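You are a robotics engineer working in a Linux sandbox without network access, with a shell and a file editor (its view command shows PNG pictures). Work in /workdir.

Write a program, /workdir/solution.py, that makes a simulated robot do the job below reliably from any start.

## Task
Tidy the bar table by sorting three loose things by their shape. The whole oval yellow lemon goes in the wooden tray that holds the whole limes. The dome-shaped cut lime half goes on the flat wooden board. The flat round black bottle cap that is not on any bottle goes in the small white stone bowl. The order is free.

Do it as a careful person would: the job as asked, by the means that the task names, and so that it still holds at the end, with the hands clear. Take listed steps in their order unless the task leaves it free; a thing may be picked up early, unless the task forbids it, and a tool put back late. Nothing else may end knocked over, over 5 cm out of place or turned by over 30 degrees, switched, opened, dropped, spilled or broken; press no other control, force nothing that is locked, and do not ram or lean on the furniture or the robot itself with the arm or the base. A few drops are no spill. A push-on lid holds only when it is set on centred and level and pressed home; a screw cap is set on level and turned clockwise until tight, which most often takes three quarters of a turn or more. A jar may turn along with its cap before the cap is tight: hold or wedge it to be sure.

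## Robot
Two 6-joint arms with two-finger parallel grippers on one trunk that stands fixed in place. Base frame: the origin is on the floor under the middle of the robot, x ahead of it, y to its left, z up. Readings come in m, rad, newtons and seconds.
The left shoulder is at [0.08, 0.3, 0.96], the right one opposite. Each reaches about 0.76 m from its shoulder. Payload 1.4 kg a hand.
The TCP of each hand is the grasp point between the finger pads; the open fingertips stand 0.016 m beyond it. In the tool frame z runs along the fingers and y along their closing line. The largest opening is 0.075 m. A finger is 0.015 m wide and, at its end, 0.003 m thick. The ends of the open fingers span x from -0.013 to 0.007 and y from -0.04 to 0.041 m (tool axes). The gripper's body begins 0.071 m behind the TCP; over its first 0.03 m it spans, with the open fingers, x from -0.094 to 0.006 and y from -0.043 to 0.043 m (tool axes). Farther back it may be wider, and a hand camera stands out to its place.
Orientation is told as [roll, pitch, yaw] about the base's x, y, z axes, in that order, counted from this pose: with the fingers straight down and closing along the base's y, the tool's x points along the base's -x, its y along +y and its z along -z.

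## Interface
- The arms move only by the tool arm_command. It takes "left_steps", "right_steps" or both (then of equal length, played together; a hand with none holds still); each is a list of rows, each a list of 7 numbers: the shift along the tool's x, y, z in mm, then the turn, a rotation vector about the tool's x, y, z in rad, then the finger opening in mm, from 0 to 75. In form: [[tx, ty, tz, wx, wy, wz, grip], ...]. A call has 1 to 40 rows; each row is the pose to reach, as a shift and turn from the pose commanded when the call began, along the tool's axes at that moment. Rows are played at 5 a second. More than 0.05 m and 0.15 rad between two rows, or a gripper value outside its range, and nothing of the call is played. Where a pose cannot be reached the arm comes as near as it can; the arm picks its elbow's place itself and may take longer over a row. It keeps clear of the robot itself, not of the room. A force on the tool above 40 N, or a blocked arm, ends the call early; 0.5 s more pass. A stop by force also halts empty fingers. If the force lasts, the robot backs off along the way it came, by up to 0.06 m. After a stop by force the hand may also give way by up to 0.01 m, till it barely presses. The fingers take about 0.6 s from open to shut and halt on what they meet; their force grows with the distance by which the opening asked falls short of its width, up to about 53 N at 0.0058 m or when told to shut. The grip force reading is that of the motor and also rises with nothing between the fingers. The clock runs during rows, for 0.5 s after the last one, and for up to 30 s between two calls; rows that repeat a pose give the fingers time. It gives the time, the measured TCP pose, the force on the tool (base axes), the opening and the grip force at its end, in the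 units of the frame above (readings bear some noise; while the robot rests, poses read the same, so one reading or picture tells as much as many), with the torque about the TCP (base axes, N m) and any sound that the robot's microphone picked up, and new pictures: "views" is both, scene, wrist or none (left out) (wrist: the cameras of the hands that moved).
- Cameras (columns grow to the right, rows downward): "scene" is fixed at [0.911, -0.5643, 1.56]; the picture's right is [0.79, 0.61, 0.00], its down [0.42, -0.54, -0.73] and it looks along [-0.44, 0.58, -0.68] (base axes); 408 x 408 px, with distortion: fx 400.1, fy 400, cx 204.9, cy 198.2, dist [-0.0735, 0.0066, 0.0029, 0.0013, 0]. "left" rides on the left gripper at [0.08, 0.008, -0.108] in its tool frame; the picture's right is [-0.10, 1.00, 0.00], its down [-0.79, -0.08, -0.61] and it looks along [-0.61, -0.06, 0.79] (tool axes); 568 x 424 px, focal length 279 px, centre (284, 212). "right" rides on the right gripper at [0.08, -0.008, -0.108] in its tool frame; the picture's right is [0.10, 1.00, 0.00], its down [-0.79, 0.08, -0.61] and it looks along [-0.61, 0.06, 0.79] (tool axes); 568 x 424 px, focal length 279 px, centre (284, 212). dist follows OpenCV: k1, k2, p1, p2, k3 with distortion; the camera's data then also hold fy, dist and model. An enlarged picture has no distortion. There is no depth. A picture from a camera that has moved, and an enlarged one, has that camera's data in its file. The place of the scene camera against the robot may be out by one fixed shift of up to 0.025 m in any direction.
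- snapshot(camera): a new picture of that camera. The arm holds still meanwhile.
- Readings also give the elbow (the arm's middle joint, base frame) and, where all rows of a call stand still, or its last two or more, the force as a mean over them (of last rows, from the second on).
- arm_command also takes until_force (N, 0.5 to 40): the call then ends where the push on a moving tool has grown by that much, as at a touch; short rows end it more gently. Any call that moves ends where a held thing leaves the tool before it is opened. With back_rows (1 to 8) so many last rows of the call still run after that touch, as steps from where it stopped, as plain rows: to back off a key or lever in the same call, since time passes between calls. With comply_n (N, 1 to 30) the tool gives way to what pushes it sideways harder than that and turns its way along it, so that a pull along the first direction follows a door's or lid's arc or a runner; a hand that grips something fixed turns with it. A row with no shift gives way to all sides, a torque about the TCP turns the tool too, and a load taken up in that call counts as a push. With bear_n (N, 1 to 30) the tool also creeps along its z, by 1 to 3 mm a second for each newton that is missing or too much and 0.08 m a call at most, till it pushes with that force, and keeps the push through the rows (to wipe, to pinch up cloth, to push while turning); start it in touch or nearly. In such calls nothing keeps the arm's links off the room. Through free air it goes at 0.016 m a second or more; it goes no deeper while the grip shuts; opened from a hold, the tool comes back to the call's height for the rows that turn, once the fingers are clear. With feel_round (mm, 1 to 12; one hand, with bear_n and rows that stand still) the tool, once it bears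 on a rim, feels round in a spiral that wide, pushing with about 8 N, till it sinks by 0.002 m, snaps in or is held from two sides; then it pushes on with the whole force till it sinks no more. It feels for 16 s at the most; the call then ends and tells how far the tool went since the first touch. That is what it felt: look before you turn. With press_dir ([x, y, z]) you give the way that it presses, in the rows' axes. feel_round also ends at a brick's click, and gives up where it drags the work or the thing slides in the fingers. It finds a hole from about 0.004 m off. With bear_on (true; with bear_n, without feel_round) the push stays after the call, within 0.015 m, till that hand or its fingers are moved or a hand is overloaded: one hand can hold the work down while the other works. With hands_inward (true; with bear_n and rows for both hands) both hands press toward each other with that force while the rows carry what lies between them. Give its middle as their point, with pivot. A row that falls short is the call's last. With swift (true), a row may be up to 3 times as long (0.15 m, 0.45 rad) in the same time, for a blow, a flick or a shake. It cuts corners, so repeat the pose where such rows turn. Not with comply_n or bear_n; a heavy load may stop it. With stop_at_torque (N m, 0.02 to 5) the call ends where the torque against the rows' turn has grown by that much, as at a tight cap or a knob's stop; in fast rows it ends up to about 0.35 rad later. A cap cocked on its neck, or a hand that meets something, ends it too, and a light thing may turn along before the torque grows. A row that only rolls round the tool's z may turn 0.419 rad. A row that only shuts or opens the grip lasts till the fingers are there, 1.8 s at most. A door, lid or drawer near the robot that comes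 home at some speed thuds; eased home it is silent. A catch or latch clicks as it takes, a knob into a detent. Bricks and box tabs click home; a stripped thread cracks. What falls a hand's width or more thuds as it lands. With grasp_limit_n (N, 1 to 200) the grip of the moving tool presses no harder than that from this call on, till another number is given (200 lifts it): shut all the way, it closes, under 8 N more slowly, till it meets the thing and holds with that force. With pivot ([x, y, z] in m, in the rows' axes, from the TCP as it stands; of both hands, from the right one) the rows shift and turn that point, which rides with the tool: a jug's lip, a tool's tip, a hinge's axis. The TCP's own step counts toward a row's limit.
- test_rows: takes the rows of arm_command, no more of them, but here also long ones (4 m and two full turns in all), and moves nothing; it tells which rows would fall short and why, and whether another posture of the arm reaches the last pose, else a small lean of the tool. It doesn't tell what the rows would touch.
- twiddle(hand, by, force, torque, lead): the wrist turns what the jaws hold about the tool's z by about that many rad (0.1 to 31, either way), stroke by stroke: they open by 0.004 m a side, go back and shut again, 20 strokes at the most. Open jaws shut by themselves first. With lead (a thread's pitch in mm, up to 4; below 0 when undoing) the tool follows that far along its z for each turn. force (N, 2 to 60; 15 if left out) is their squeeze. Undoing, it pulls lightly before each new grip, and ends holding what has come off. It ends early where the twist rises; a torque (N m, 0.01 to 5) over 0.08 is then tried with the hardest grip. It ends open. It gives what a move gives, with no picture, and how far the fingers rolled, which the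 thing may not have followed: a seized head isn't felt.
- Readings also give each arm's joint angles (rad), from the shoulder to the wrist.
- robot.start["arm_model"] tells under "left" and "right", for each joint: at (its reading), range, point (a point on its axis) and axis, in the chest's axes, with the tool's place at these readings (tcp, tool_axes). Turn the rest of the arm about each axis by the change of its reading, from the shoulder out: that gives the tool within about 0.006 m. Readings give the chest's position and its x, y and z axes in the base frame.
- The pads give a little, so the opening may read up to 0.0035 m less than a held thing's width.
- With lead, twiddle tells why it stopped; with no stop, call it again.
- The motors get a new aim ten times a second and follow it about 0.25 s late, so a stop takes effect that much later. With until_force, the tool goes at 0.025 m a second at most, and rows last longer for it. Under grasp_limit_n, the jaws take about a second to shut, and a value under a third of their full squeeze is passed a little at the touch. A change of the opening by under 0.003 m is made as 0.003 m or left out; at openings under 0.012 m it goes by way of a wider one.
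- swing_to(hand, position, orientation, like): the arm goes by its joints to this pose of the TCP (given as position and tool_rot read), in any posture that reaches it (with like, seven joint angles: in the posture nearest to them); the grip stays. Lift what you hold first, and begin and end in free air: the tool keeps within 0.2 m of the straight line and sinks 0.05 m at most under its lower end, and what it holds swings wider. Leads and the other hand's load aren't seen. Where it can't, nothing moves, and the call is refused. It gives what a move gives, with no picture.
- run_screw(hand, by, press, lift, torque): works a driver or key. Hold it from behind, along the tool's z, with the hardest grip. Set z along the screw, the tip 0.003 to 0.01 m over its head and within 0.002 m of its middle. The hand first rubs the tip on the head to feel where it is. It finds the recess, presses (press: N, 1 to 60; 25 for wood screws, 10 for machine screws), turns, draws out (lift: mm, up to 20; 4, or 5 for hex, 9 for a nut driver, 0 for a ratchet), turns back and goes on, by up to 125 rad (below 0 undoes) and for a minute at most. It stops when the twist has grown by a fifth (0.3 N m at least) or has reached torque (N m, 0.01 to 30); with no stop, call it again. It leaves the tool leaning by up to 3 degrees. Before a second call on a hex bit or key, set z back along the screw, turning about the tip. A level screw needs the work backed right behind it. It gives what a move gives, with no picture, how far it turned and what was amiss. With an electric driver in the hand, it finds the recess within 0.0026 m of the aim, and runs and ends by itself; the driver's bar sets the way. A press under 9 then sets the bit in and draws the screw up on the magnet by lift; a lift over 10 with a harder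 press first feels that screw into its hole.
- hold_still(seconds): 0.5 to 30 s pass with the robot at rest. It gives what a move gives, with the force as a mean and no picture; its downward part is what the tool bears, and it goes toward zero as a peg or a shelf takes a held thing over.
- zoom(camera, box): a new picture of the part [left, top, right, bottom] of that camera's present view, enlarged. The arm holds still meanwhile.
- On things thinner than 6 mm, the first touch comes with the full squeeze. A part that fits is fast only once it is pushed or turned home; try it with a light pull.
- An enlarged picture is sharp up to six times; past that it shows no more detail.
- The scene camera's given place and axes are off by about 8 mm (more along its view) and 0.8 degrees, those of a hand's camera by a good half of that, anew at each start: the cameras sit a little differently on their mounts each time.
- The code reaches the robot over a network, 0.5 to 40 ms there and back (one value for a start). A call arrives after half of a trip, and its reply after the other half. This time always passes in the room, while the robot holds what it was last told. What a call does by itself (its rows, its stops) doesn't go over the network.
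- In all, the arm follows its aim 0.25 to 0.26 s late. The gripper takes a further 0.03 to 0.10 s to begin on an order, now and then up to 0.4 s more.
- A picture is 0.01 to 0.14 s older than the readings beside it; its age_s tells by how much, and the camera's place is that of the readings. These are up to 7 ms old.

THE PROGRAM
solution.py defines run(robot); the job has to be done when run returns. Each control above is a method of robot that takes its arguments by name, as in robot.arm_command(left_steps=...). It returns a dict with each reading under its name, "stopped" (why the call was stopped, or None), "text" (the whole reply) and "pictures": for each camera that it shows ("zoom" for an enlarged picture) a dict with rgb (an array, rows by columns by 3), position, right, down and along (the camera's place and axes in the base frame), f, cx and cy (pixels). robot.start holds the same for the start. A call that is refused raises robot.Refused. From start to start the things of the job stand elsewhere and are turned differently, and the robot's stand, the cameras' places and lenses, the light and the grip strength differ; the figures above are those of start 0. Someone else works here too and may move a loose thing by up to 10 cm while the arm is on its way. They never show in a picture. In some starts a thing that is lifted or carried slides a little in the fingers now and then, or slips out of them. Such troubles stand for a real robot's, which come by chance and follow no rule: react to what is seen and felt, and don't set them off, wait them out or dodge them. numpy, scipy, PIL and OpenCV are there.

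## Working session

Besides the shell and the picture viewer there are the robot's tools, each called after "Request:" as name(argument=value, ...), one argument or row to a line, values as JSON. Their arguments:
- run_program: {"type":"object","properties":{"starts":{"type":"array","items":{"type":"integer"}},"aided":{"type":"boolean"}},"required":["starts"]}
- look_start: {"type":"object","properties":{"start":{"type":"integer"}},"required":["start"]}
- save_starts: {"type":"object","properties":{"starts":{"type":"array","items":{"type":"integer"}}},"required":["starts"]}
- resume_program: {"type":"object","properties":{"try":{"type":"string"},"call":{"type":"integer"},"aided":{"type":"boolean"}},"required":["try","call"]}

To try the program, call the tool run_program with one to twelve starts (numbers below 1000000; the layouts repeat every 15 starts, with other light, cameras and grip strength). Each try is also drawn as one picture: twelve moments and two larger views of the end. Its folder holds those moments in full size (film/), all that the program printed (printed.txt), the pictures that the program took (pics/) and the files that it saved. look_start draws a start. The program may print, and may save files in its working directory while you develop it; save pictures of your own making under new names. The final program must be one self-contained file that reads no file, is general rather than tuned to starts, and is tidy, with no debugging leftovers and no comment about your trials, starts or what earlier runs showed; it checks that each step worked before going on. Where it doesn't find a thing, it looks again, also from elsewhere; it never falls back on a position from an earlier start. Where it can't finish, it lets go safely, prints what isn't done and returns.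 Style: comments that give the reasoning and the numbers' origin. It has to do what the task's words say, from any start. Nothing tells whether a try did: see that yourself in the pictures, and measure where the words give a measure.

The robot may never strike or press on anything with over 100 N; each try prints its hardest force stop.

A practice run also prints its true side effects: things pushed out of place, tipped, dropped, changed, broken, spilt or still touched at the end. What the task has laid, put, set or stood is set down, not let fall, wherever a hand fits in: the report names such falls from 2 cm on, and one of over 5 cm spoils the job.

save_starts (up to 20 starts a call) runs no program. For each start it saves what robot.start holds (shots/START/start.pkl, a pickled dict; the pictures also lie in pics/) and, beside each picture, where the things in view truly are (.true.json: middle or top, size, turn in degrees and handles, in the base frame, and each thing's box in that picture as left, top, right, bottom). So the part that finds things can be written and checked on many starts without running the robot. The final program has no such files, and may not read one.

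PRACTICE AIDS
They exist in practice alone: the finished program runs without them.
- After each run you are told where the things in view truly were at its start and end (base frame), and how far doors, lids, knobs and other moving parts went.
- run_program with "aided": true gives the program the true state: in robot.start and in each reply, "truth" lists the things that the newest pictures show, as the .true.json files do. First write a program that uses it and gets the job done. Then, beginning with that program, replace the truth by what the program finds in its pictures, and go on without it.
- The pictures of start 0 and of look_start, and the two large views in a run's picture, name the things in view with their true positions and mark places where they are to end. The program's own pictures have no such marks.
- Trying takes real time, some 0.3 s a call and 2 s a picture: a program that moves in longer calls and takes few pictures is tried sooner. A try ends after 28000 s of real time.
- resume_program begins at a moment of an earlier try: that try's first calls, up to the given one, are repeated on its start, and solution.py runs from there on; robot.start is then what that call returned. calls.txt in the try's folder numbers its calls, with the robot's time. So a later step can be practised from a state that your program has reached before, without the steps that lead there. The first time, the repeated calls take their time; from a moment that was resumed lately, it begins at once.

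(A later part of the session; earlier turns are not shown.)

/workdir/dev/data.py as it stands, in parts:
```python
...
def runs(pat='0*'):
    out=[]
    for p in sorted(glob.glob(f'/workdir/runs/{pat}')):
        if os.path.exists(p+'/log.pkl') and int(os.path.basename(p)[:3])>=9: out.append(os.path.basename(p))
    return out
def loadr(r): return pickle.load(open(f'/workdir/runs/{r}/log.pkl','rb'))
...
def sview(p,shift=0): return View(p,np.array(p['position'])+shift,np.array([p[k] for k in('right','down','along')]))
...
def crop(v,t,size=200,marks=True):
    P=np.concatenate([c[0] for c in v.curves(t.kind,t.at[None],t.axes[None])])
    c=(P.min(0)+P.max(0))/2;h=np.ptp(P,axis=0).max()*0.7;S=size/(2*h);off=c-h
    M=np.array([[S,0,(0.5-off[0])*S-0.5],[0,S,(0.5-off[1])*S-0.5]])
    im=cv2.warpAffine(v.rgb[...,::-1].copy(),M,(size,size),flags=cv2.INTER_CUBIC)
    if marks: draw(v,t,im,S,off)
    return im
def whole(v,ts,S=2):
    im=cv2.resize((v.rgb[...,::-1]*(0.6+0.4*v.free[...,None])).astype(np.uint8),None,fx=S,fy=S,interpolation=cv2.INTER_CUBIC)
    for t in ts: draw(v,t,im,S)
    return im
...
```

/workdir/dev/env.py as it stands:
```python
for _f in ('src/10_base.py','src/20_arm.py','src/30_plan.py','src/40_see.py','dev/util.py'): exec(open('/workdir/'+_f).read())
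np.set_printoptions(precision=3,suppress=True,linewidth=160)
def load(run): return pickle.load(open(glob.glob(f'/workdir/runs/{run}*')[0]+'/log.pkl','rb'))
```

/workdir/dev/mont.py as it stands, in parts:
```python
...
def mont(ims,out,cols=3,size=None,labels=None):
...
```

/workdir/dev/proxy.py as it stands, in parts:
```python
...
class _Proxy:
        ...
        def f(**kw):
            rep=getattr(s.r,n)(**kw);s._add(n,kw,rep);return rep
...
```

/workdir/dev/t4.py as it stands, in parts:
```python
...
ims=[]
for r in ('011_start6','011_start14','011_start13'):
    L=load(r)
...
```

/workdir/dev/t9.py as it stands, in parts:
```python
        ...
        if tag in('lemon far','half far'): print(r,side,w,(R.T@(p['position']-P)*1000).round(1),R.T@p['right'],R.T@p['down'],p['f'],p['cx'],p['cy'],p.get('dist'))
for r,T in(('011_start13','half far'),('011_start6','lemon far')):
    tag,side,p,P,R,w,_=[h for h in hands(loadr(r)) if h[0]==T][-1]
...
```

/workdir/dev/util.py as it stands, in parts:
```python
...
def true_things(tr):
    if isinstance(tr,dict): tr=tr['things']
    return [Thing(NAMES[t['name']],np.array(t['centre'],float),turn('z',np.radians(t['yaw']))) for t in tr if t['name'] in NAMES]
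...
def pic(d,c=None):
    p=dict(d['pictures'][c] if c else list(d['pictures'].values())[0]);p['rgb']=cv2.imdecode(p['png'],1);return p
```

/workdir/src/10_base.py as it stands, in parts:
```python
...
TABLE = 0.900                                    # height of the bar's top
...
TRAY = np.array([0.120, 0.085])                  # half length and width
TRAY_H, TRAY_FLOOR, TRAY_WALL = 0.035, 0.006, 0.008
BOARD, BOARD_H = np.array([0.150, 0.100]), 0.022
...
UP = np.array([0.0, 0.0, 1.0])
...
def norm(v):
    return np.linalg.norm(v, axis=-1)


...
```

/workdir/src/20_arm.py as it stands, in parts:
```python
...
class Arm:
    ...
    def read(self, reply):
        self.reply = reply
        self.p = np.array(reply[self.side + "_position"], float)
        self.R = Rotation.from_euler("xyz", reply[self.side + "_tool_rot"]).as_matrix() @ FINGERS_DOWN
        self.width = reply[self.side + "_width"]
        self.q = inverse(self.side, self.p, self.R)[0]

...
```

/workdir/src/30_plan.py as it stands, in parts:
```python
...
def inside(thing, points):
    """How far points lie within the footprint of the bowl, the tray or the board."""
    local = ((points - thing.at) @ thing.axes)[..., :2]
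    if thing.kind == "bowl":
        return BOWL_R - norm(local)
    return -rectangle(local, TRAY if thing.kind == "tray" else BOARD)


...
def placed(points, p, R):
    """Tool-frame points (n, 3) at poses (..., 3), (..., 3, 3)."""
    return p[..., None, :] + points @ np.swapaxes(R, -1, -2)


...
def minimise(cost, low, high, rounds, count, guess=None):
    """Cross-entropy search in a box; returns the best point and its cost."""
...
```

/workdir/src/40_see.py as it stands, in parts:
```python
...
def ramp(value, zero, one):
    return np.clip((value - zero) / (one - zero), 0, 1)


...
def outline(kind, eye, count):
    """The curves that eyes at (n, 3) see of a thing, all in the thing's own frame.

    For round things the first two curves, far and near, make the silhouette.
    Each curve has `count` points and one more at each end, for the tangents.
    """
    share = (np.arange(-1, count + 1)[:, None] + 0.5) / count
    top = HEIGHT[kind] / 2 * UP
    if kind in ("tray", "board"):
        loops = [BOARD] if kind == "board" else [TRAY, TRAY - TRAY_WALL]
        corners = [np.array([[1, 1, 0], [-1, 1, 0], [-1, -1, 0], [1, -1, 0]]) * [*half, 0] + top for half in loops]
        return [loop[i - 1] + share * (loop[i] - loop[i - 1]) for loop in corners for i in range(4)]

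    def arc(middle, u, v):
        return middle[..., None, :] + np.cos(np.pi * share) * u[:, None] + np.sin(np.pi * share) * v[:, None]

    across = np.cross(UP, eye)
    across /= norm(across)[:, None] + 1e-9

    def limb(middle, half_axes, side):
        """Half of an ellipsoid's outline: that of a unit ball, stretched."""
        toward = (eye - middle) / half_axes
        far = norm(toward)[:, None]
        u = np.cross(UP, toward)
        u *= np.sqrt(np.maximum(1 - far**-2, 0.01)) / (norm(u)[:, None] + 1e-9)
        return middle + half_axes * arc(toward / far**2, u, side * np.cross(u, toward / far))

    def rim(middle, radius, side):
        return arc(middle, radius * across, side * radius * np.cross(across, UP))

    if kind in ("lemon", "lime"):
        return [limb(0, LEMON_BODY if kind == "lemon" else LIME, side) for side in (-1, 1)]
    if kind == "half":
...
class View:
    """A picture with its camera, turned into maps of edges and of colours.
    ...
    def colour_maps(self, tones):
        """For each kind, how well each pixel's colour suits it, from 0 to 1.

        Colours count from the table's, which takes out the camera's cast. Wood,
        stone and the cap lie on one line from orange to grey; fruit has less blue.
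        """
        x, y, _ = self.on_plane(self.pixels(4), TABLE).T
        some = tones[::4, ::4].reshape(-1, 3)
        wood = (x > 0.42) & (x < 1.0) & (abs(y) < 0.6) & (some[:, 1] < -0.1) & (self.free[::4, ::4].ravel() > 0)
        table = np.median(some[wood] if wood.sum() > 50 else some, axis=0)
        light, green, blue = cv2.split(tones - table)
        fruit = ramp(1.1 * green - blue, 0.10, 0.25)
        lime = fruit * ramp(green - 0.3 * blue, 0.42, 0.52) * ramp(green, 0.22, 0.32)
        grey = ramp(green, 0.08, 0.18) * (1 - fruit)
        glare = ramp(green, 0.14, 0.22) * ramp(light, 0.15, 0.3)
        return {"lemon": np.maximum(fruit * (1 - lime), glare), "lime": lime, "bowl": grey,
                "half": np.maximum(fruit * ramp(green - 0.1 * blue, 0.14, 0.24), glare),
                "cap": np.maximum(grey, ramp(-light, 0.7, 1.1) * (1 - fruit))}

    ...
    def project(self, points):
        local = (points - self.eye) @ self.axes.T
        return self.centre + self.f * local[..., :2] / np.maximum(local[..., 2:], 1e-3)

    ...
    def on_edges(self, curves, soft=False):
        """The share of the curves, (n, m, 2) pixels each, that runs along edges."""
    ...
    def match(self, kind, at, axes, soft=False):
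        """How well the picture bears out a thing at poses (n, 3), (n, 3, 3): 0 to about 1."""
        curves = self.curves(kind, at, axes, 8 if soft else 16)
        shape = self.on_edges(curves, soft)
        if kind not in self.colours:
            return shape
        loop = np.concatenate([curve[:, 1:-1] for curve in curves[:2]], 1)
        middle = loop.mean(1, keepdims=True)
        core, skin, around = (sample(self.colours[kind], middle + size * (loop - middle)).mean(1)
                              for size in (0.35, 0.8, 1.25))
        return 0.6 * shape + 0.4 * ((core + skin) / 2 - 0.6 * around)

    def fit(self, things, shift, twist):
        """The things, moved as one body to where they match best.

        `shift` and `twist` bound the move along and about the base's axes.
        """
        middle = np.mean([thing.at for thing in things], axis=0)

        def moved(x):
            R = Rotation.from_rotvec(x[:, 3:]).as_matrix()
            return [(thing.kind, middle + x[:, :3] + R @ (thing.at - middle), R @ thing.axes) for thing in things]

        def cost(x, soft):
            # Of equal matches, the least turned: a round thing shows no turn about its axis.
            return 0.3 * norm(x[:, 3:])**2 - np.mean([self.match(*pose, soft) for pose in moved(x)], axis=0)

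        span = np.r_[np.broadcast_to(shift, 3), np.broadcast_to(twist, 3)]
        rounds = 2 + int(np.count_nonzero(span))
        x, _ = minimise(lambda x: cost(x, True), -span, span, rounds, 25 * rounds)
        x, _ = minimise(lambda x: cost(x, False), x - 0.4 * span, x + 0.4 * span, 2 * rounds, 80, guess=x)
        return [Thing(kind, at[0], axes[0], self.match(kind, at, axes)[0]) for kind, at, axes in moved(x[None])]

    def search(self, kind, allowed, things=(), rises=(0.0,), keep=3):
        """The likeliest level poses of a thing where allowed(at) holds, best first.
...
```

View /workdir/dev/v.png

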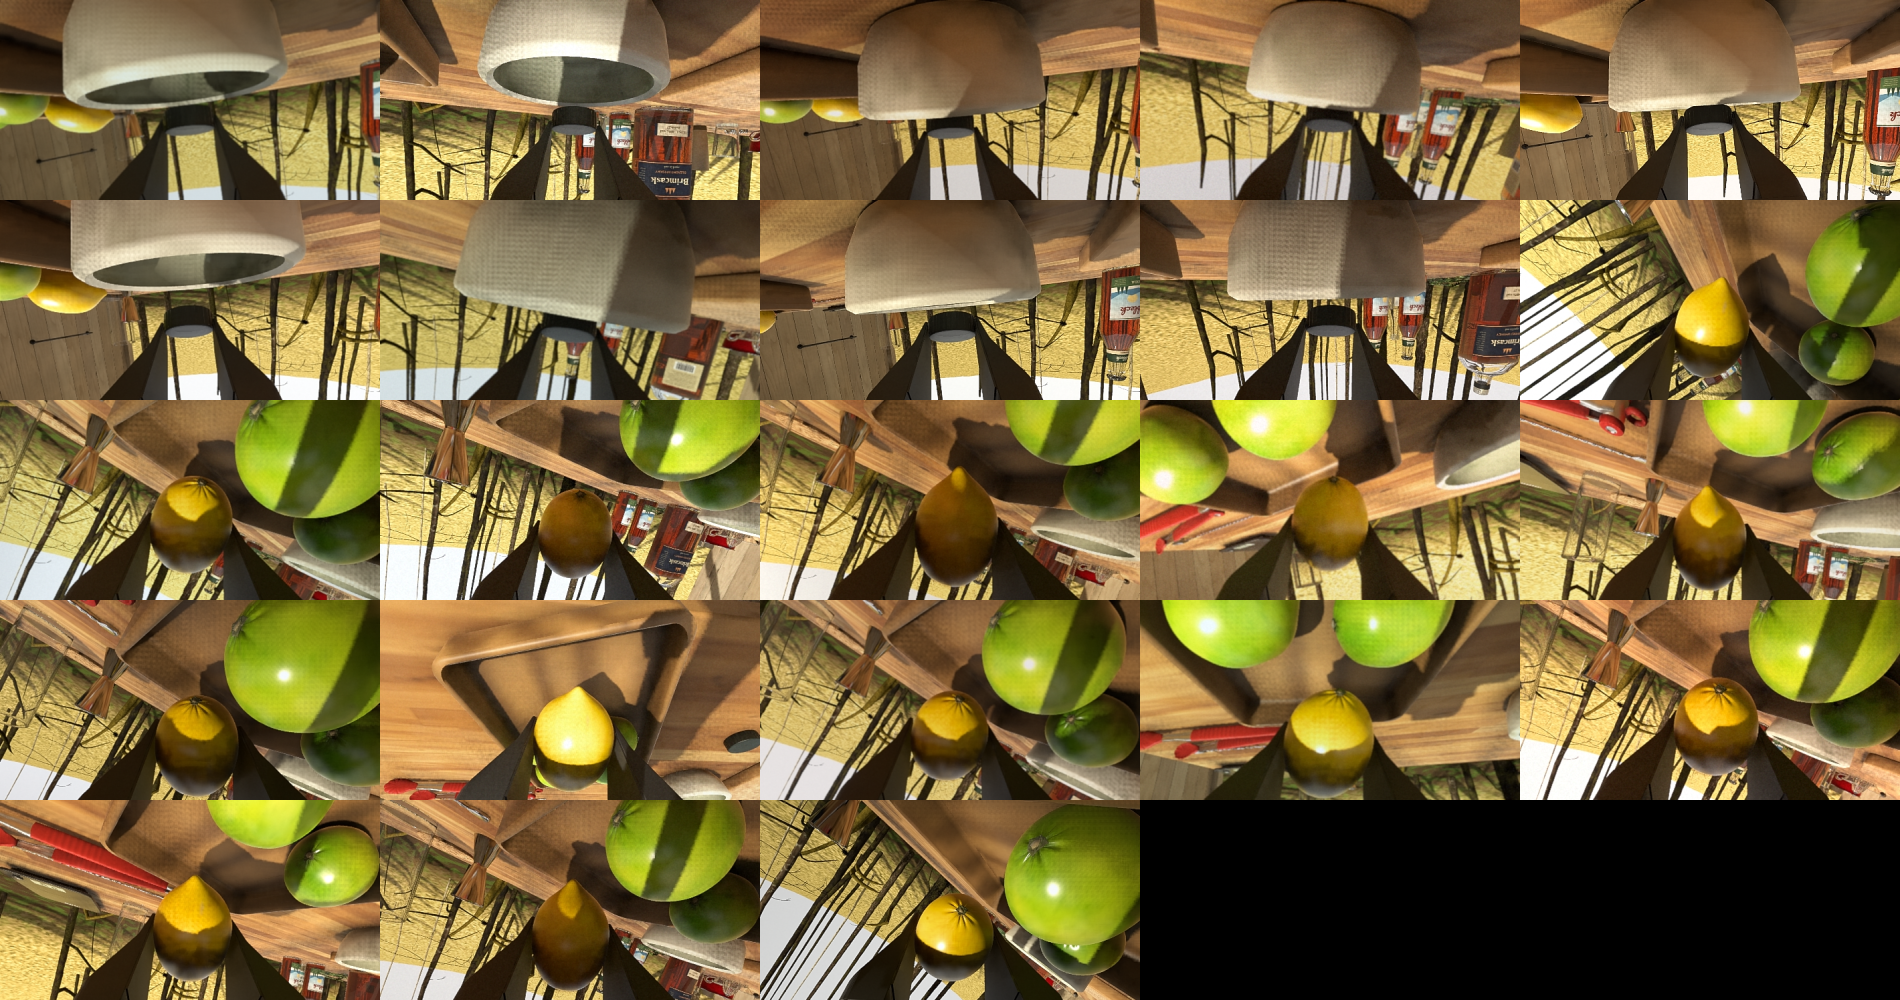

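```bash
cd /workdir && python - <<'E'
s=open('src/40_see.py').read()
i=s.index('    if kind in ("tray", "board"):');j=s.index('    def arc(')
s=s[:i]+'''    if kind in ("tray", "board"):
        def side(i, half, height):
            corners = np.array([[1, -1, 0], [1, 1, 0], [-1, 1, 0], [-1, -1, 0], [1, -1, 0]]) * [*half, 0]
            return corners[i] + (0.05 + 0.9 * share) * (corners[i + 1] - corners[i]) + height

        half = TRAY if kind == "tray" else BOARD
        faces = np.c_[eye[:, :2], -eye[:, :2]] > np.r_[half, half]
        curves = []
        for i in range(4):
            # A side that faces the eye shows its foot; of a far one, the tray shows the inside.
            far = side(i, half - TRAY_WALL, TRAY_FLOOR * UP - top) if kind == "tray" else side(i, half, top)
            curves += [side(i, half, top), np.where(faces[:, i, None, None], side(i, half, -top), far)]
            if kind == "tray":
                curves.append(side(i, half - TRAY_WALL, top))
        return curves

'''+s[j:]
i=s.index('        shape = self.on_edges(curves, soft)');j=s.index('        loop = np.concatenate')
s=s[:i]+'''        if kind not in self.colours:
            # Planks and the table's edge give parallel lines; a rectangle needs all four sides.
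            each = len(curves) // 4
            sides = np.array([self.on_edges(curves[i * each:(i + 1) * each], soft) for i in range(4)])
            return np.sqrt(sides).mean(0)**2
'''+s[j:]
s=s.replace('return 0.6 * shape +','return 0.6 * self.on_edges(curves, soft) +')
s=s.replace('np.maximum(fruit * ramp(green - 0.1 * blue, 0.14, 0.24), glare)','np.maximum(fruit * ramp(green - 0.1 * blue, 0.14, 0.24) * (1 - 0.7 * lime), glare)')
i=s.index('    def fit(');j=s.index('        def cost(x, soft)')
s=s[:i]+'''    def fit(self, things, across, deep=0.0, twist=0.0):
        """The things, moved as one body to where they match best.

        The move is bounded `across` and `deep` along the line of sight, and by
        `twist` about the base's axes. Without `deep` they keep their height.
        """
        middle = np.mean([thing.at for thing in things], axis=0)
        ray = (middle - self.eye) / norm(middle - self.eye)
        sideways = np.cross(ray, UP) / norm(np.cross(ray, UP))
        frame = np.array([sideways, np.cross(sideways, ray), ray])
        if not deep:
            frame -= frame[:, 2:] * ray / ray[2]

        def moved(x):
            R, at = Rotation.from_rotvec(x[:, 3:]).as_matrix(), middle + x[:, :3] @ frame
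            return [(thing.kind, at + R @ (thing.at - middle), R @ thing.axes) for thing in things]

'''+s[j:]
s=s.replace("span = np.r_[np.broadcast_to(shift, 3), np.broadcast_to(twist, 3)]","span = np.r_[across, across, deep, np.broadcast_to(twist, 3)]")
s=s.replace("curves = self.curves(kind, at, axes, 8 if soft else 16)","curves = self.curves(kind, at, axes, (8 if soft else 16) // (1 if kind in self.colours else 2))")
open('src/40_see.py','w').write(s)
E
cat > dev/t10.py <<'E'
exec(open('/workdir/dev/data.py').read())
def reach(at): return (at[:,0]>0.33)&(at[:,0]<0.85)&(abs(at[:,1])<0.5)
for r in runs():
    L=loadr(r)
    D=[d for n,tag,kw,d in L if n=='snapshot' and tag=='survey']
    if not D: continue
    t0=time.time();v=sview(pic(D[0]));W=true_things(L[0][3]['truth']);out=[]
    def name(c):
        t=min(W,key=lambda t:norm(t.at-c.at)-0.03*(t.kind==c.kind));return ('*' if t.kind==c.kind else t.kind) if norm(t.at-c.at)<0.06 else '?'
    C=[v.fit([c],.01,.05,[0,0,.08])[0] for c in v.search('board',lambda at:reach(at)&(at[:,0]>0.44),keep=5)]
    out.append('BOARD '+' '.join(f'{name(c)}{c.score*100:.0f}' for c in C))
    b=max(C,key=lambda c:c.score);dz=b.at[2]-0.911;out.append(f'dz {dz*1000:.0f}')
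    v.eye=v.eye-dz*UP;b.at=b.at-dz*UP
    limes=[v.fit([c],.006,0,[0,0,.5])[0] for c in v.search('lime',reach,keep=6)];limes=[l for l in limes if l.score>.5]
    for l in limes: l.at=l.at+(v.eye-l.at)*0.006/(v.eye-l.at)[2]
    m=np.mean([l.at for l in limes],0)
    C=[v.fit([c],.008,0,[0,0,.08])[0] for c in v.search('tray',lambda at:norm(at-m)<0.07,keep=4)]
    out.append('TRAY '+' '.join(f'{name(c)}{c.score*100:.0f}' for c in C))
    F=[b,max(C,key=lambda c:c.score)]+limes
    for k in('lemon','half','cap','bowl'):
        C=[v.fit([c],.006,0,[0,0,0.3*(k=='lemon')])[0] for c in v.search(k,reach,keep=2)];F.append(max(C,key=lambda c:c.score))
        out.append(k.upper()+' '+' '.join(f'{name(c)}{c.score*100:.0f}' for c in C))
    e=np.array([f.at-min((t for t in W if t.kind==f.kind),key=lambda t:norm(t.at-f.at+F[-3].at-[t for t in W if t.kind=='half'][0].at)).at for f in F])[:,:2]*1000
    me=np.median(e,0)
    print(r[4:],*out,f'{time.time()-t0:.1f}',len(limes),me.round(),[int(x) for x in norm(e-me).round()])
E
python dev/t10.py
```

```text
start4 BOARD *89 tray40 tray50 ?35 bowl45 dz 10 TRAY *47 *31 *30 lime17 LEMON *77 half61 HALF *90 lemon52 CAP *84 ?46 BOWL *74 *36 1.4 4 [-7.  2.] [2, 0, 4, 4, 4, 2, 2, 1, 1, 0]
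start1 BOARD *97 lime57 ?52 lime45 ?54 dz -6 TRAY *49 *30 *31 lime22 LEMON *84 half67 HALF *93 tray76 CAP *84 ?41 BOWL *78 ?41 1.4 4 [-12.  15.] [8, 8, 1, 3, 1, 1, 3, 5, 1, 5]
start10 BOARD *92 lime53 lime59 ?45 ?52 dz -1 TRAY *47 *39 *36 *33 LEMON *91 half64 HALF *97 lemon64 CAP *85 ?51 BOWL *77 *36 1.3 4 [ -3. -13.] [4, 2, 5, 1, 4, 2, 5, 1, 2, 1]
start11 BOARD *86 *53 bowl51 tray37 ?49 dz -6 TRAY *37 *21 *32 *21 LEMON *90 half85 HALF *101 lemon68 CAP *75 lemon55 BOWL *69 *56 1.1 4 [-8. -7.] [7, 7, 5, 5, 2, 2, 2, 3, 4, 3]
start12 BOARD *115 ?51 ?44 bowl47 ?45 dz -1 TRAY *50 *20 lime19 *23 LEMON *97 half65 HALF *106 lime80 CAP *81 lemon54 BOWL *76 *41 1.2 4 [18.  7.] [2, 8, 2, 1, 2, 0, 2, 2, 1, 3]
start13 BOARD ?59 tray47 ?54 ?50 cap41 dz 35 TRAY *46 *39 lime21 ?28 LEMON *72 half56 HALF *93 lime47 CAP *79 ?49 BOWL *73 *44 1.3 3 [19.  5.] [397, 4, 0, 1, 2, 5, 2, 4, 1]
start14 BOARD *89 bowl53 lime64 bowl56 ?43 dz 17 TRAY *43 *31 *25 *26 LEMON *86 half86 HALF *109 lime58 CAP *82 ?44 BOWL *72 *48 1.2 4 [-9. -8.] [6, 5, 4, 8, 7, 5, 213, 3, 3, 2]
start2 BOARD *95 ?44 lemon36 ?32 ?48 dz 10 TRAY *43 *30 *22 *27 LEMON *91 lime51 HALF *89 lime58 CAP *77 lemon30 BOWL *74 *47 1.4 4 [-3. 14.] [6, 9, 3, 2, 2, 1, 0, 3, 3, 2]
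start3 BOARD *105 *48 tray44 ?57 ?32 dz 10 TRAY *47 *34 *30 lime19 LEMON *79 half65 HALF *92 lime53 CAP *80 half51 BOWL *78 *37 1.2 4 [-5. -1.] [1, 8, 2, 2, 3, 1, 2, 0, 1, 1]
start5 BOARD *91 ?40 lime33 ?31 ?46 dz 2 TRAY *42 *28 lime24 *34 LEMON *86 half58 HALF *90 lime74 CAP *78 ?40 BOWL *74 *54 1.4 4 [-12.  -3.] [4, 3, 3, 5, 3, 3, 6, 2, 2, 3]
start6 BOARD *97 lime74 lime68 half55 bowl48 dz 4 TRAY *50 *36 *34 lime27 LEMON *86 half60 HALF *100 lemon67 CAP *82 ?45 BOWL *78 *56 1.5 4 [-21. -24.] [6, 12, 6, 2, 6, 2, 5, 3, 3, 3]
start7 BOARD *80 lime36 ?60 ?41 ?32 dz -7 TRAY *35 *25 *24 *18 LEMON *82 half56 HALF *100 lime87 CAP *81 ?39 BOWL *75 *46 1.1 4 [ 13. -10.] [7, 6, 2, 1, 2, 1, 3, 5, 3, 7]
start8 BOARD *89 tray58 *42 ?53 ?47 dz 17 TRAY *49 *41 *41 *22 LEMON *93 half71 HALF *108 lime85 CAP *76 lemon43 BOWL *77 *52 1.2 4 [-17. -11.] [1, 8, 2, 1, 0, 2, 3, 1, 0, 3]
start9 BOARD *57 ?64 *51 ?49 ?51 dz -29 TRAY ?37 *28 *22 ?31 LEMON *72 lime65 HALF *85 tray73 CAP *76 ?49 BOWL ?67 ?53 1.2 4 [45. 19.] [446, 14, 6, 11, 8, 12, 19, 18, 8, 28]
```

```bash
cd /workdir && cat > dev/t12.py <<'E'
exec(open('/workdir/dev/data.py').read())
ims=[]
for r in ('011_start6','011_start12','011_start7','011_start3'):
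    L=loadr(r);W=true_things(L[0][3]['truth']);tr=[t for t in W if t.kind=='tray'][0]
    T=[sview(pic(d)) for n,tag,kw,d in L if n=='zoom' and tag=='survey']
    v=min(T,key=lambda v:norm(v.project(tr.at)-204))
    G=v.fit([t for t in W if t.kind=='lime'],.04,.03)
    sh=G[0].at-[t for t in W if t.kind=='lime'][0].at
    ims.append(crop(v,replace(tr,at=tr.at+sh),480))
for r in ('011_start9','011_start13','011_start14','011_start11'):
    L=loadr(r);W=true_things(L[0][3]['truth'])
    v=sview(pic([d for n,tag,kw,d in L if n=='snapshot' and tag=='survey'][0]))
    G=v.fit([t for t in W if t.kind in('lime','board','bowl','cap','half','lemon','tray')],.04,.05,.02)
    print(r,[(g.kind,round(g.score,2)) for g in G],G[0].at-W[0].at)
    ims.append(whole(v,G,480/408))
mont(ims,'dev/v.png',4)
E
python dev/t12.py
```

```text
011_start9 [('lemon', np.float64(0.85)), ('tray', np.float64(0.39)), ('half', np.float64(0.95)), ('board', np.float64(0.54)), ('cap', np.float64(0.64)), ('bowl', np.float64(0.68)), ('lime', np.float64(0.89)), ('lime', np.float64(0.94)), ('lime', np.float64(0.86)), ('lime', np.float64(0.91))] [ 0.014 -0.016  0.021]
011_start13 [('lemon', np.float64(0.65)), ('tray', np.float64(0.36)), ('half', np.float64(0.9)), ('board', np.float64(0.8)), ('cap', np.float64(0.72)), ('bowl', np.float64(0.72)), ('lime', np.float64(0.73)), ('lime', np.float64(0.59)), ('lime', np.float64(0.66)), ('lime', np.float64(0.44))] [0.019 0.005 0.033]
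011_start14 [('lemon', np.float64(0.82)), ('tray', np.float64(0.34)), ('half', np.float64(1.09)), ('board', np.float64(0.79)), ('cap', np.float64(0.79)), ('bowl', np.float64(0.75)), ('lime', np.float64(0.85)), ('lime', np.float64(0.87)), ('lime', np.float64(0.85)), ('lime', np.float64(0.82))] [-0.016 -0.001  0.03 ]
011_start11 [('lemon', np.float64(0.85)), ('tray', np.float64(0.29)), ('half', np.float64(0.99)), ('board', np.float64(0.84)), ('cap', np.float64(0.71)), ('bowl', np.float64(0.69)), ('lime', np.float64(0.74)), ('lime', np.float64(0.78)), ('lime', np.float64(0.73)), ('lime', np.float64(0.72))] [-0.013 -0.001  0.002]
```

View /workdir/dev/v.png

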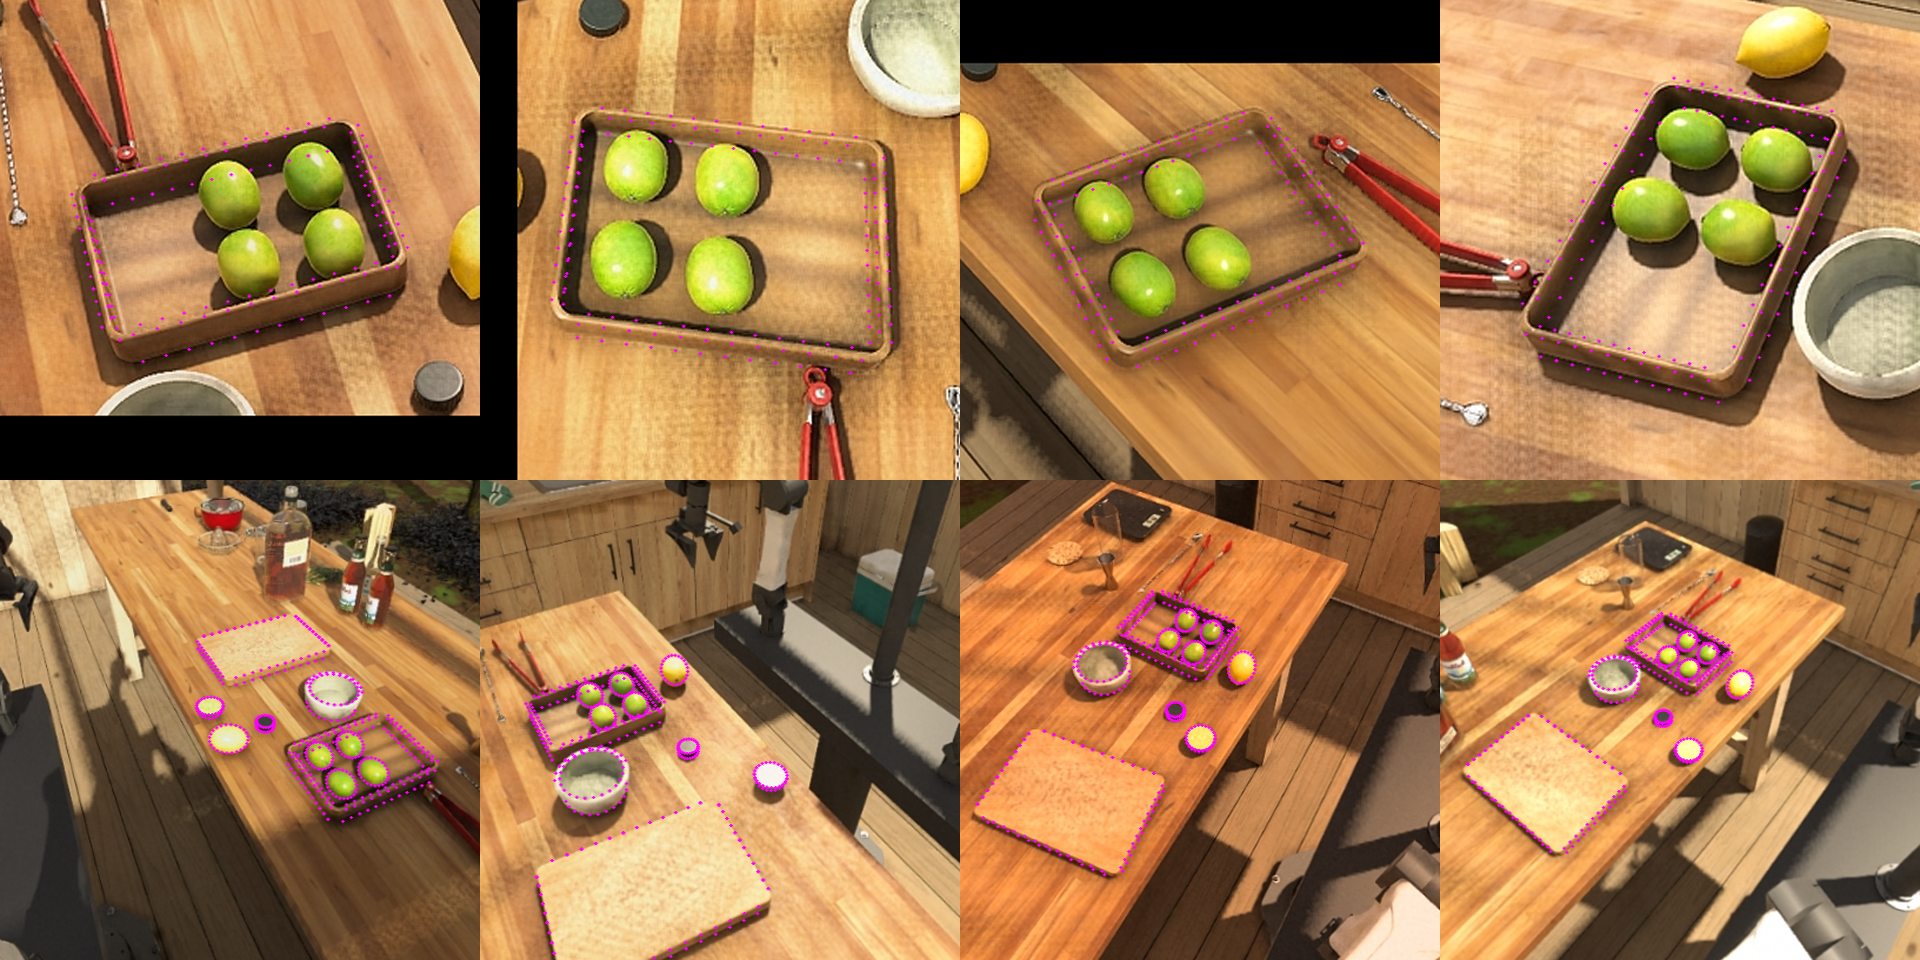

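```bash
cd /workdir && cat > dev/cal1.py <<'E'
exec(open('/workdir/dev/data.py').read())
from scipy.optimize import minimize
out=[]
for r in runs():
    L=loadr(r);D=[d for n,tag,kw,d in L if n=='snapshot' and tag=='survey']
    if not D: continue
    W=true_things(L[0][3]['truth']);v=sview(pic(D[0]))
    S=[t for t in W if t.kind in('lime','board','cap','half','bowl')]
    G=v.fit(S,.045,.06,.025)
    Rg=G[0].axes@S[0].axes.T
    T=[sview(pic(d)) for n,tag,kw,d in L if n=='zoom' and tag=='survey']
    m=np.mean([g.at for g in G],0)
    def cost(x,soft):
        R=Rotation.from_rotvec(x[:,3:]).as_matrix();tot=0
        for g in G:
            if g.kind=='bowl': continue
            t=min(T,key=lambda v:abs(v.project(g.at)-204).max())
            for t in (T if g.kind=='board' else [t]): tot=tot+t.on_edges(t.curves(g.kind,m+x[:,:3]+R@(g.at-m),R@g.axes),soft)*(2 if g.kind!='lime' else 1)
        return -tot
    s=np.array([.008,.008,.012,.02,.02,.01]);x,_=minimise(lambda x:cost(x,True),-s,s,14,150,guess=0*s);x,c=minimise(lambda x:cost(x,False),x-s/3,x+s/3,20,100,guess=x)
    R=Rotation.from_rotvec(x[3:]).as_matrix();Rt=R@Rg;t=m+x[:3]+R@(G[0].at-m)-Rt@S[0].at   # seen = Rt@true+t
    print(r,c,np.degrees(Rotation.from_matrix(Rt).as_rotvec()),(Rt@[.6,0,.91]+t-[.6,0,.91])*1000)
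    out.append((r,Rt,t))
pickle.dump(out,open('dev/cams.pkl','wb'))
E
time python dev/cal1.py
cat > dev/cal2.py <<'E'
exec(open('/workdir/dev/data.py').read())
V=[]
for r,Rt,t in pickle.load(open('dev/cams.pkl','rb')):
    L=loadr(r);W=true_things(L[0][3]['truth'])
    T=[View(p,Rt.T@(p['position']-t),np.array([p[k] for k in('right','down','along')])@Rt) for p in[pic(d) for n,tag,kw,d in L if n=='zoom' and tag=='survey']]
    V.append((W,T))
def scan(kind,gen,A,B):
    M=np.zeros((len(A),len(B)))
    for W,T in V:
        th=[t for t in W if t.kind==kind][0];v=min(T,key=lambda v:abs(v.project(th.at)-204).max())
        eye=(v.eye-th.at)@th.axes;base=th.at*[1,1,0]+TABLE*UP
        a,b=np.meshgrid(A,B,indexing='ij')
        M+=v.on_edges([v.project(placed(c,base,th.axes)) for c in gen(a.ravel(),b.ravel(),eye)]).reshape(M.shape)
    M/=len(V);from scipy.ndimage import maximum_filter
    pk=np.argwhere((M==maximum_filter(M,5))&(M>0.25));pk=sorted(pk,key=lambda ij:-M[tuple(ij)])[:4]
    return [(round(A[i]*1000,1),round(B[j]*1000,1),round(M[i,j],2)) for i,j in pk]
def rg(a0,a1):
    def g(r,z,eye):
        a=np.arctan2(eye[1],eye[0])+np.radians(np.linspace(a0,a1,20))
        return [np.stack([r[:,None]*np.cos(a),r[:,None]*np.sin(a),z[:,None]+0*a],-1)]
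    return g
f=lambda a,b:np.arange(a,b,.5)/1000
np.set_printoptions(legacy='1.25')
print('bowl far',scan('bowl',rg(90,270),f(44,68),f(38,54)))
print('bowl near',scan('bowl',rg(-90,90),f(44,68),f(38,54)))
print('bowl ring',scan('bowl',rg(-180,180),f(44,68),f(38,54)))
print('bowl base',scan('bowl',rg(-80,80),f(40,64),f(-3,20)))
print('bowl floor',scan('bowl',rg(100,260),f(30,55),f(3,25)))
print('cap top',scan('cap',rg(-180,180),f(15,23),f(10,18)))
print('half top',scan('half',rg(-180,180),f(25,33),f(20,30)))
def rect(half,which):
    def g(d,z,eye):
        out=[];sh=np.linspace(.05,.95,14)[:,None];faces=np.r_[eye[:2],-eye[:2]]>np.r_[half,half]
        for i in range(4):
            if which=='near' and not faces[i] or which=='far' and faces[i]: continue
            C=np.array([[1,-1],[1,1],[-1,1],[-1,-1],[1,-1]]);u=C[i]+sh*(C[i+1]-C[i])
            out.append(np.concatenate([u*(half+d[:,None,None]),z[:,None,None]+0*sh],-1))
        return out
    return g
for k,h,H in(('tray',TRAY,35),('board',BOARD,22)):
    for w in('near','far','all'): print(k,w,'top',scan(k,rect(h,w),f(-12,6),f(H-6,H+4)))
    print(k,'foot',scan(k,rect(h,'near'),f(-10,6),f(-2,8)))
print('tray floor',scan('tray',rect(TRAY,'far'),f(-16,0),f(0,14)))
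E
python dev/cal2.py
```

```text
009_start4 -8.113505126703984 [-0.728  0.155 -0.012] [-5.155  3.32  13.34 ]
010_start1 -8.668224926239155 [ 0.166 -0.2    1.054] [-12.776  14.35   -5.041]
011_start10 -9.135746734845904 [-0.944 -0.311  0.427] [-4.219 -9.522  0.879]
011_start11 -8.58385516225292 [-0.964  0.43  -0.003] [-13.269  -1.258  -0.51 ]
011_start12 -9.847321511188532 [ 0.159  0.149 -0.34 ] [19.15  8.39 -4.54]
011_start13 -8.161994765982044 [-0.392 -0.296  0.041] [19.96   5.257 33.827]
011_start14 -8.701357593777113 [-1.179  0.624 -0.129] [-15.963  -1.619  27.958]
011_start2 -8.294544806590897 [-0.821  0.138  0.037] [-1.846 10.679 12.239]
011_start3 -9.09571519270559 [-0.234 -0.657  0.424] [-3.053 -0.221 12.682]
011_start5 -8.597263422753281 [-0.357  0.736 -0.228] [-6.821 -8.251  7.35 ]
011_start6 -8.949500383667152 [-1.51   0.512  0.122] [-20.204 -18.592  10.59 ]
011_start7 -9.222340658278519 [-1.079  0.249  0.326] [  5.339 -14.893   2.54 ]
011_start8 -8.89764513002225 [ 0.097  0.248 -0.166] [-15.232  -9.75   14.038]
011_start9 -8.39803779784508 [ 0.004 -0.095 -0.971] [ 16.359 -15.581  18.651]
bowl far [(62.5, 49.0, 1.14), (54.0, 48.0, 0.86)]
bowl near [(53.5, 47.5, 0.86), (63.5, 48.5, 0.67), (59.0, 53.0, 0.37), (67.0, 38.0, 0.3)]
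bowl ring [(63.0, 48.5, 0.88), (53.5, 48.0, 0.84), (60.0, 53.0, 0.58), (58.0, 41.0, 0.4)]
bowl base [(58.0, 16.5, 0.86), (57.5, 15.0, 0.86), (58.5, 18.0, 0.86), (54.5, 8.5, 0.85)]
bowl floor [(40.5, 16.5, 0.26), (43.0, 13.0, 0.25)]
cap top [(18.0, 12.5, 1.05)]
half top [(29.5, 26.0, 1.07)]
tray near top [(-2.0, 30.5, 0.64), (-7.5, 30.0, 0.58)]
tray far top [(-4.5, 31.5, 0.69), (0.0, 33.0, 0.34), (0.5, 31.5, 0.34)]
tray all top [(-3.0, 29.0, 0.63), (-6.0, 33.5, 0.58), (-0.5, 33.5, 0.44)]
tray foot [(-2.5, -1.5, 0.47), (-8.0, 7.5, 0.26)]
board near top [(-1.5, 19.5, 0.72), (2.5, 25.0, 0.63), (2.5, 16.0, 0.34)]
board far top [(0.0, 21.5, 1.04)]
board all top [(0.0, 21.5, 0.89)]
board foot [(0.0, 2.5, 0.52), (0.5, 4.0, 0.52), (-5.0, 0.5, 0.36), (-4.0, 7.0, 0.31)]
tray floor [(-5.5, 6.5, 0.31), (-9.0, 11.5, 0.3), (-8.0, 10.0, 0.3)]
real	0m9.309s
user	0m9.343s
sys	0m0.168s
```

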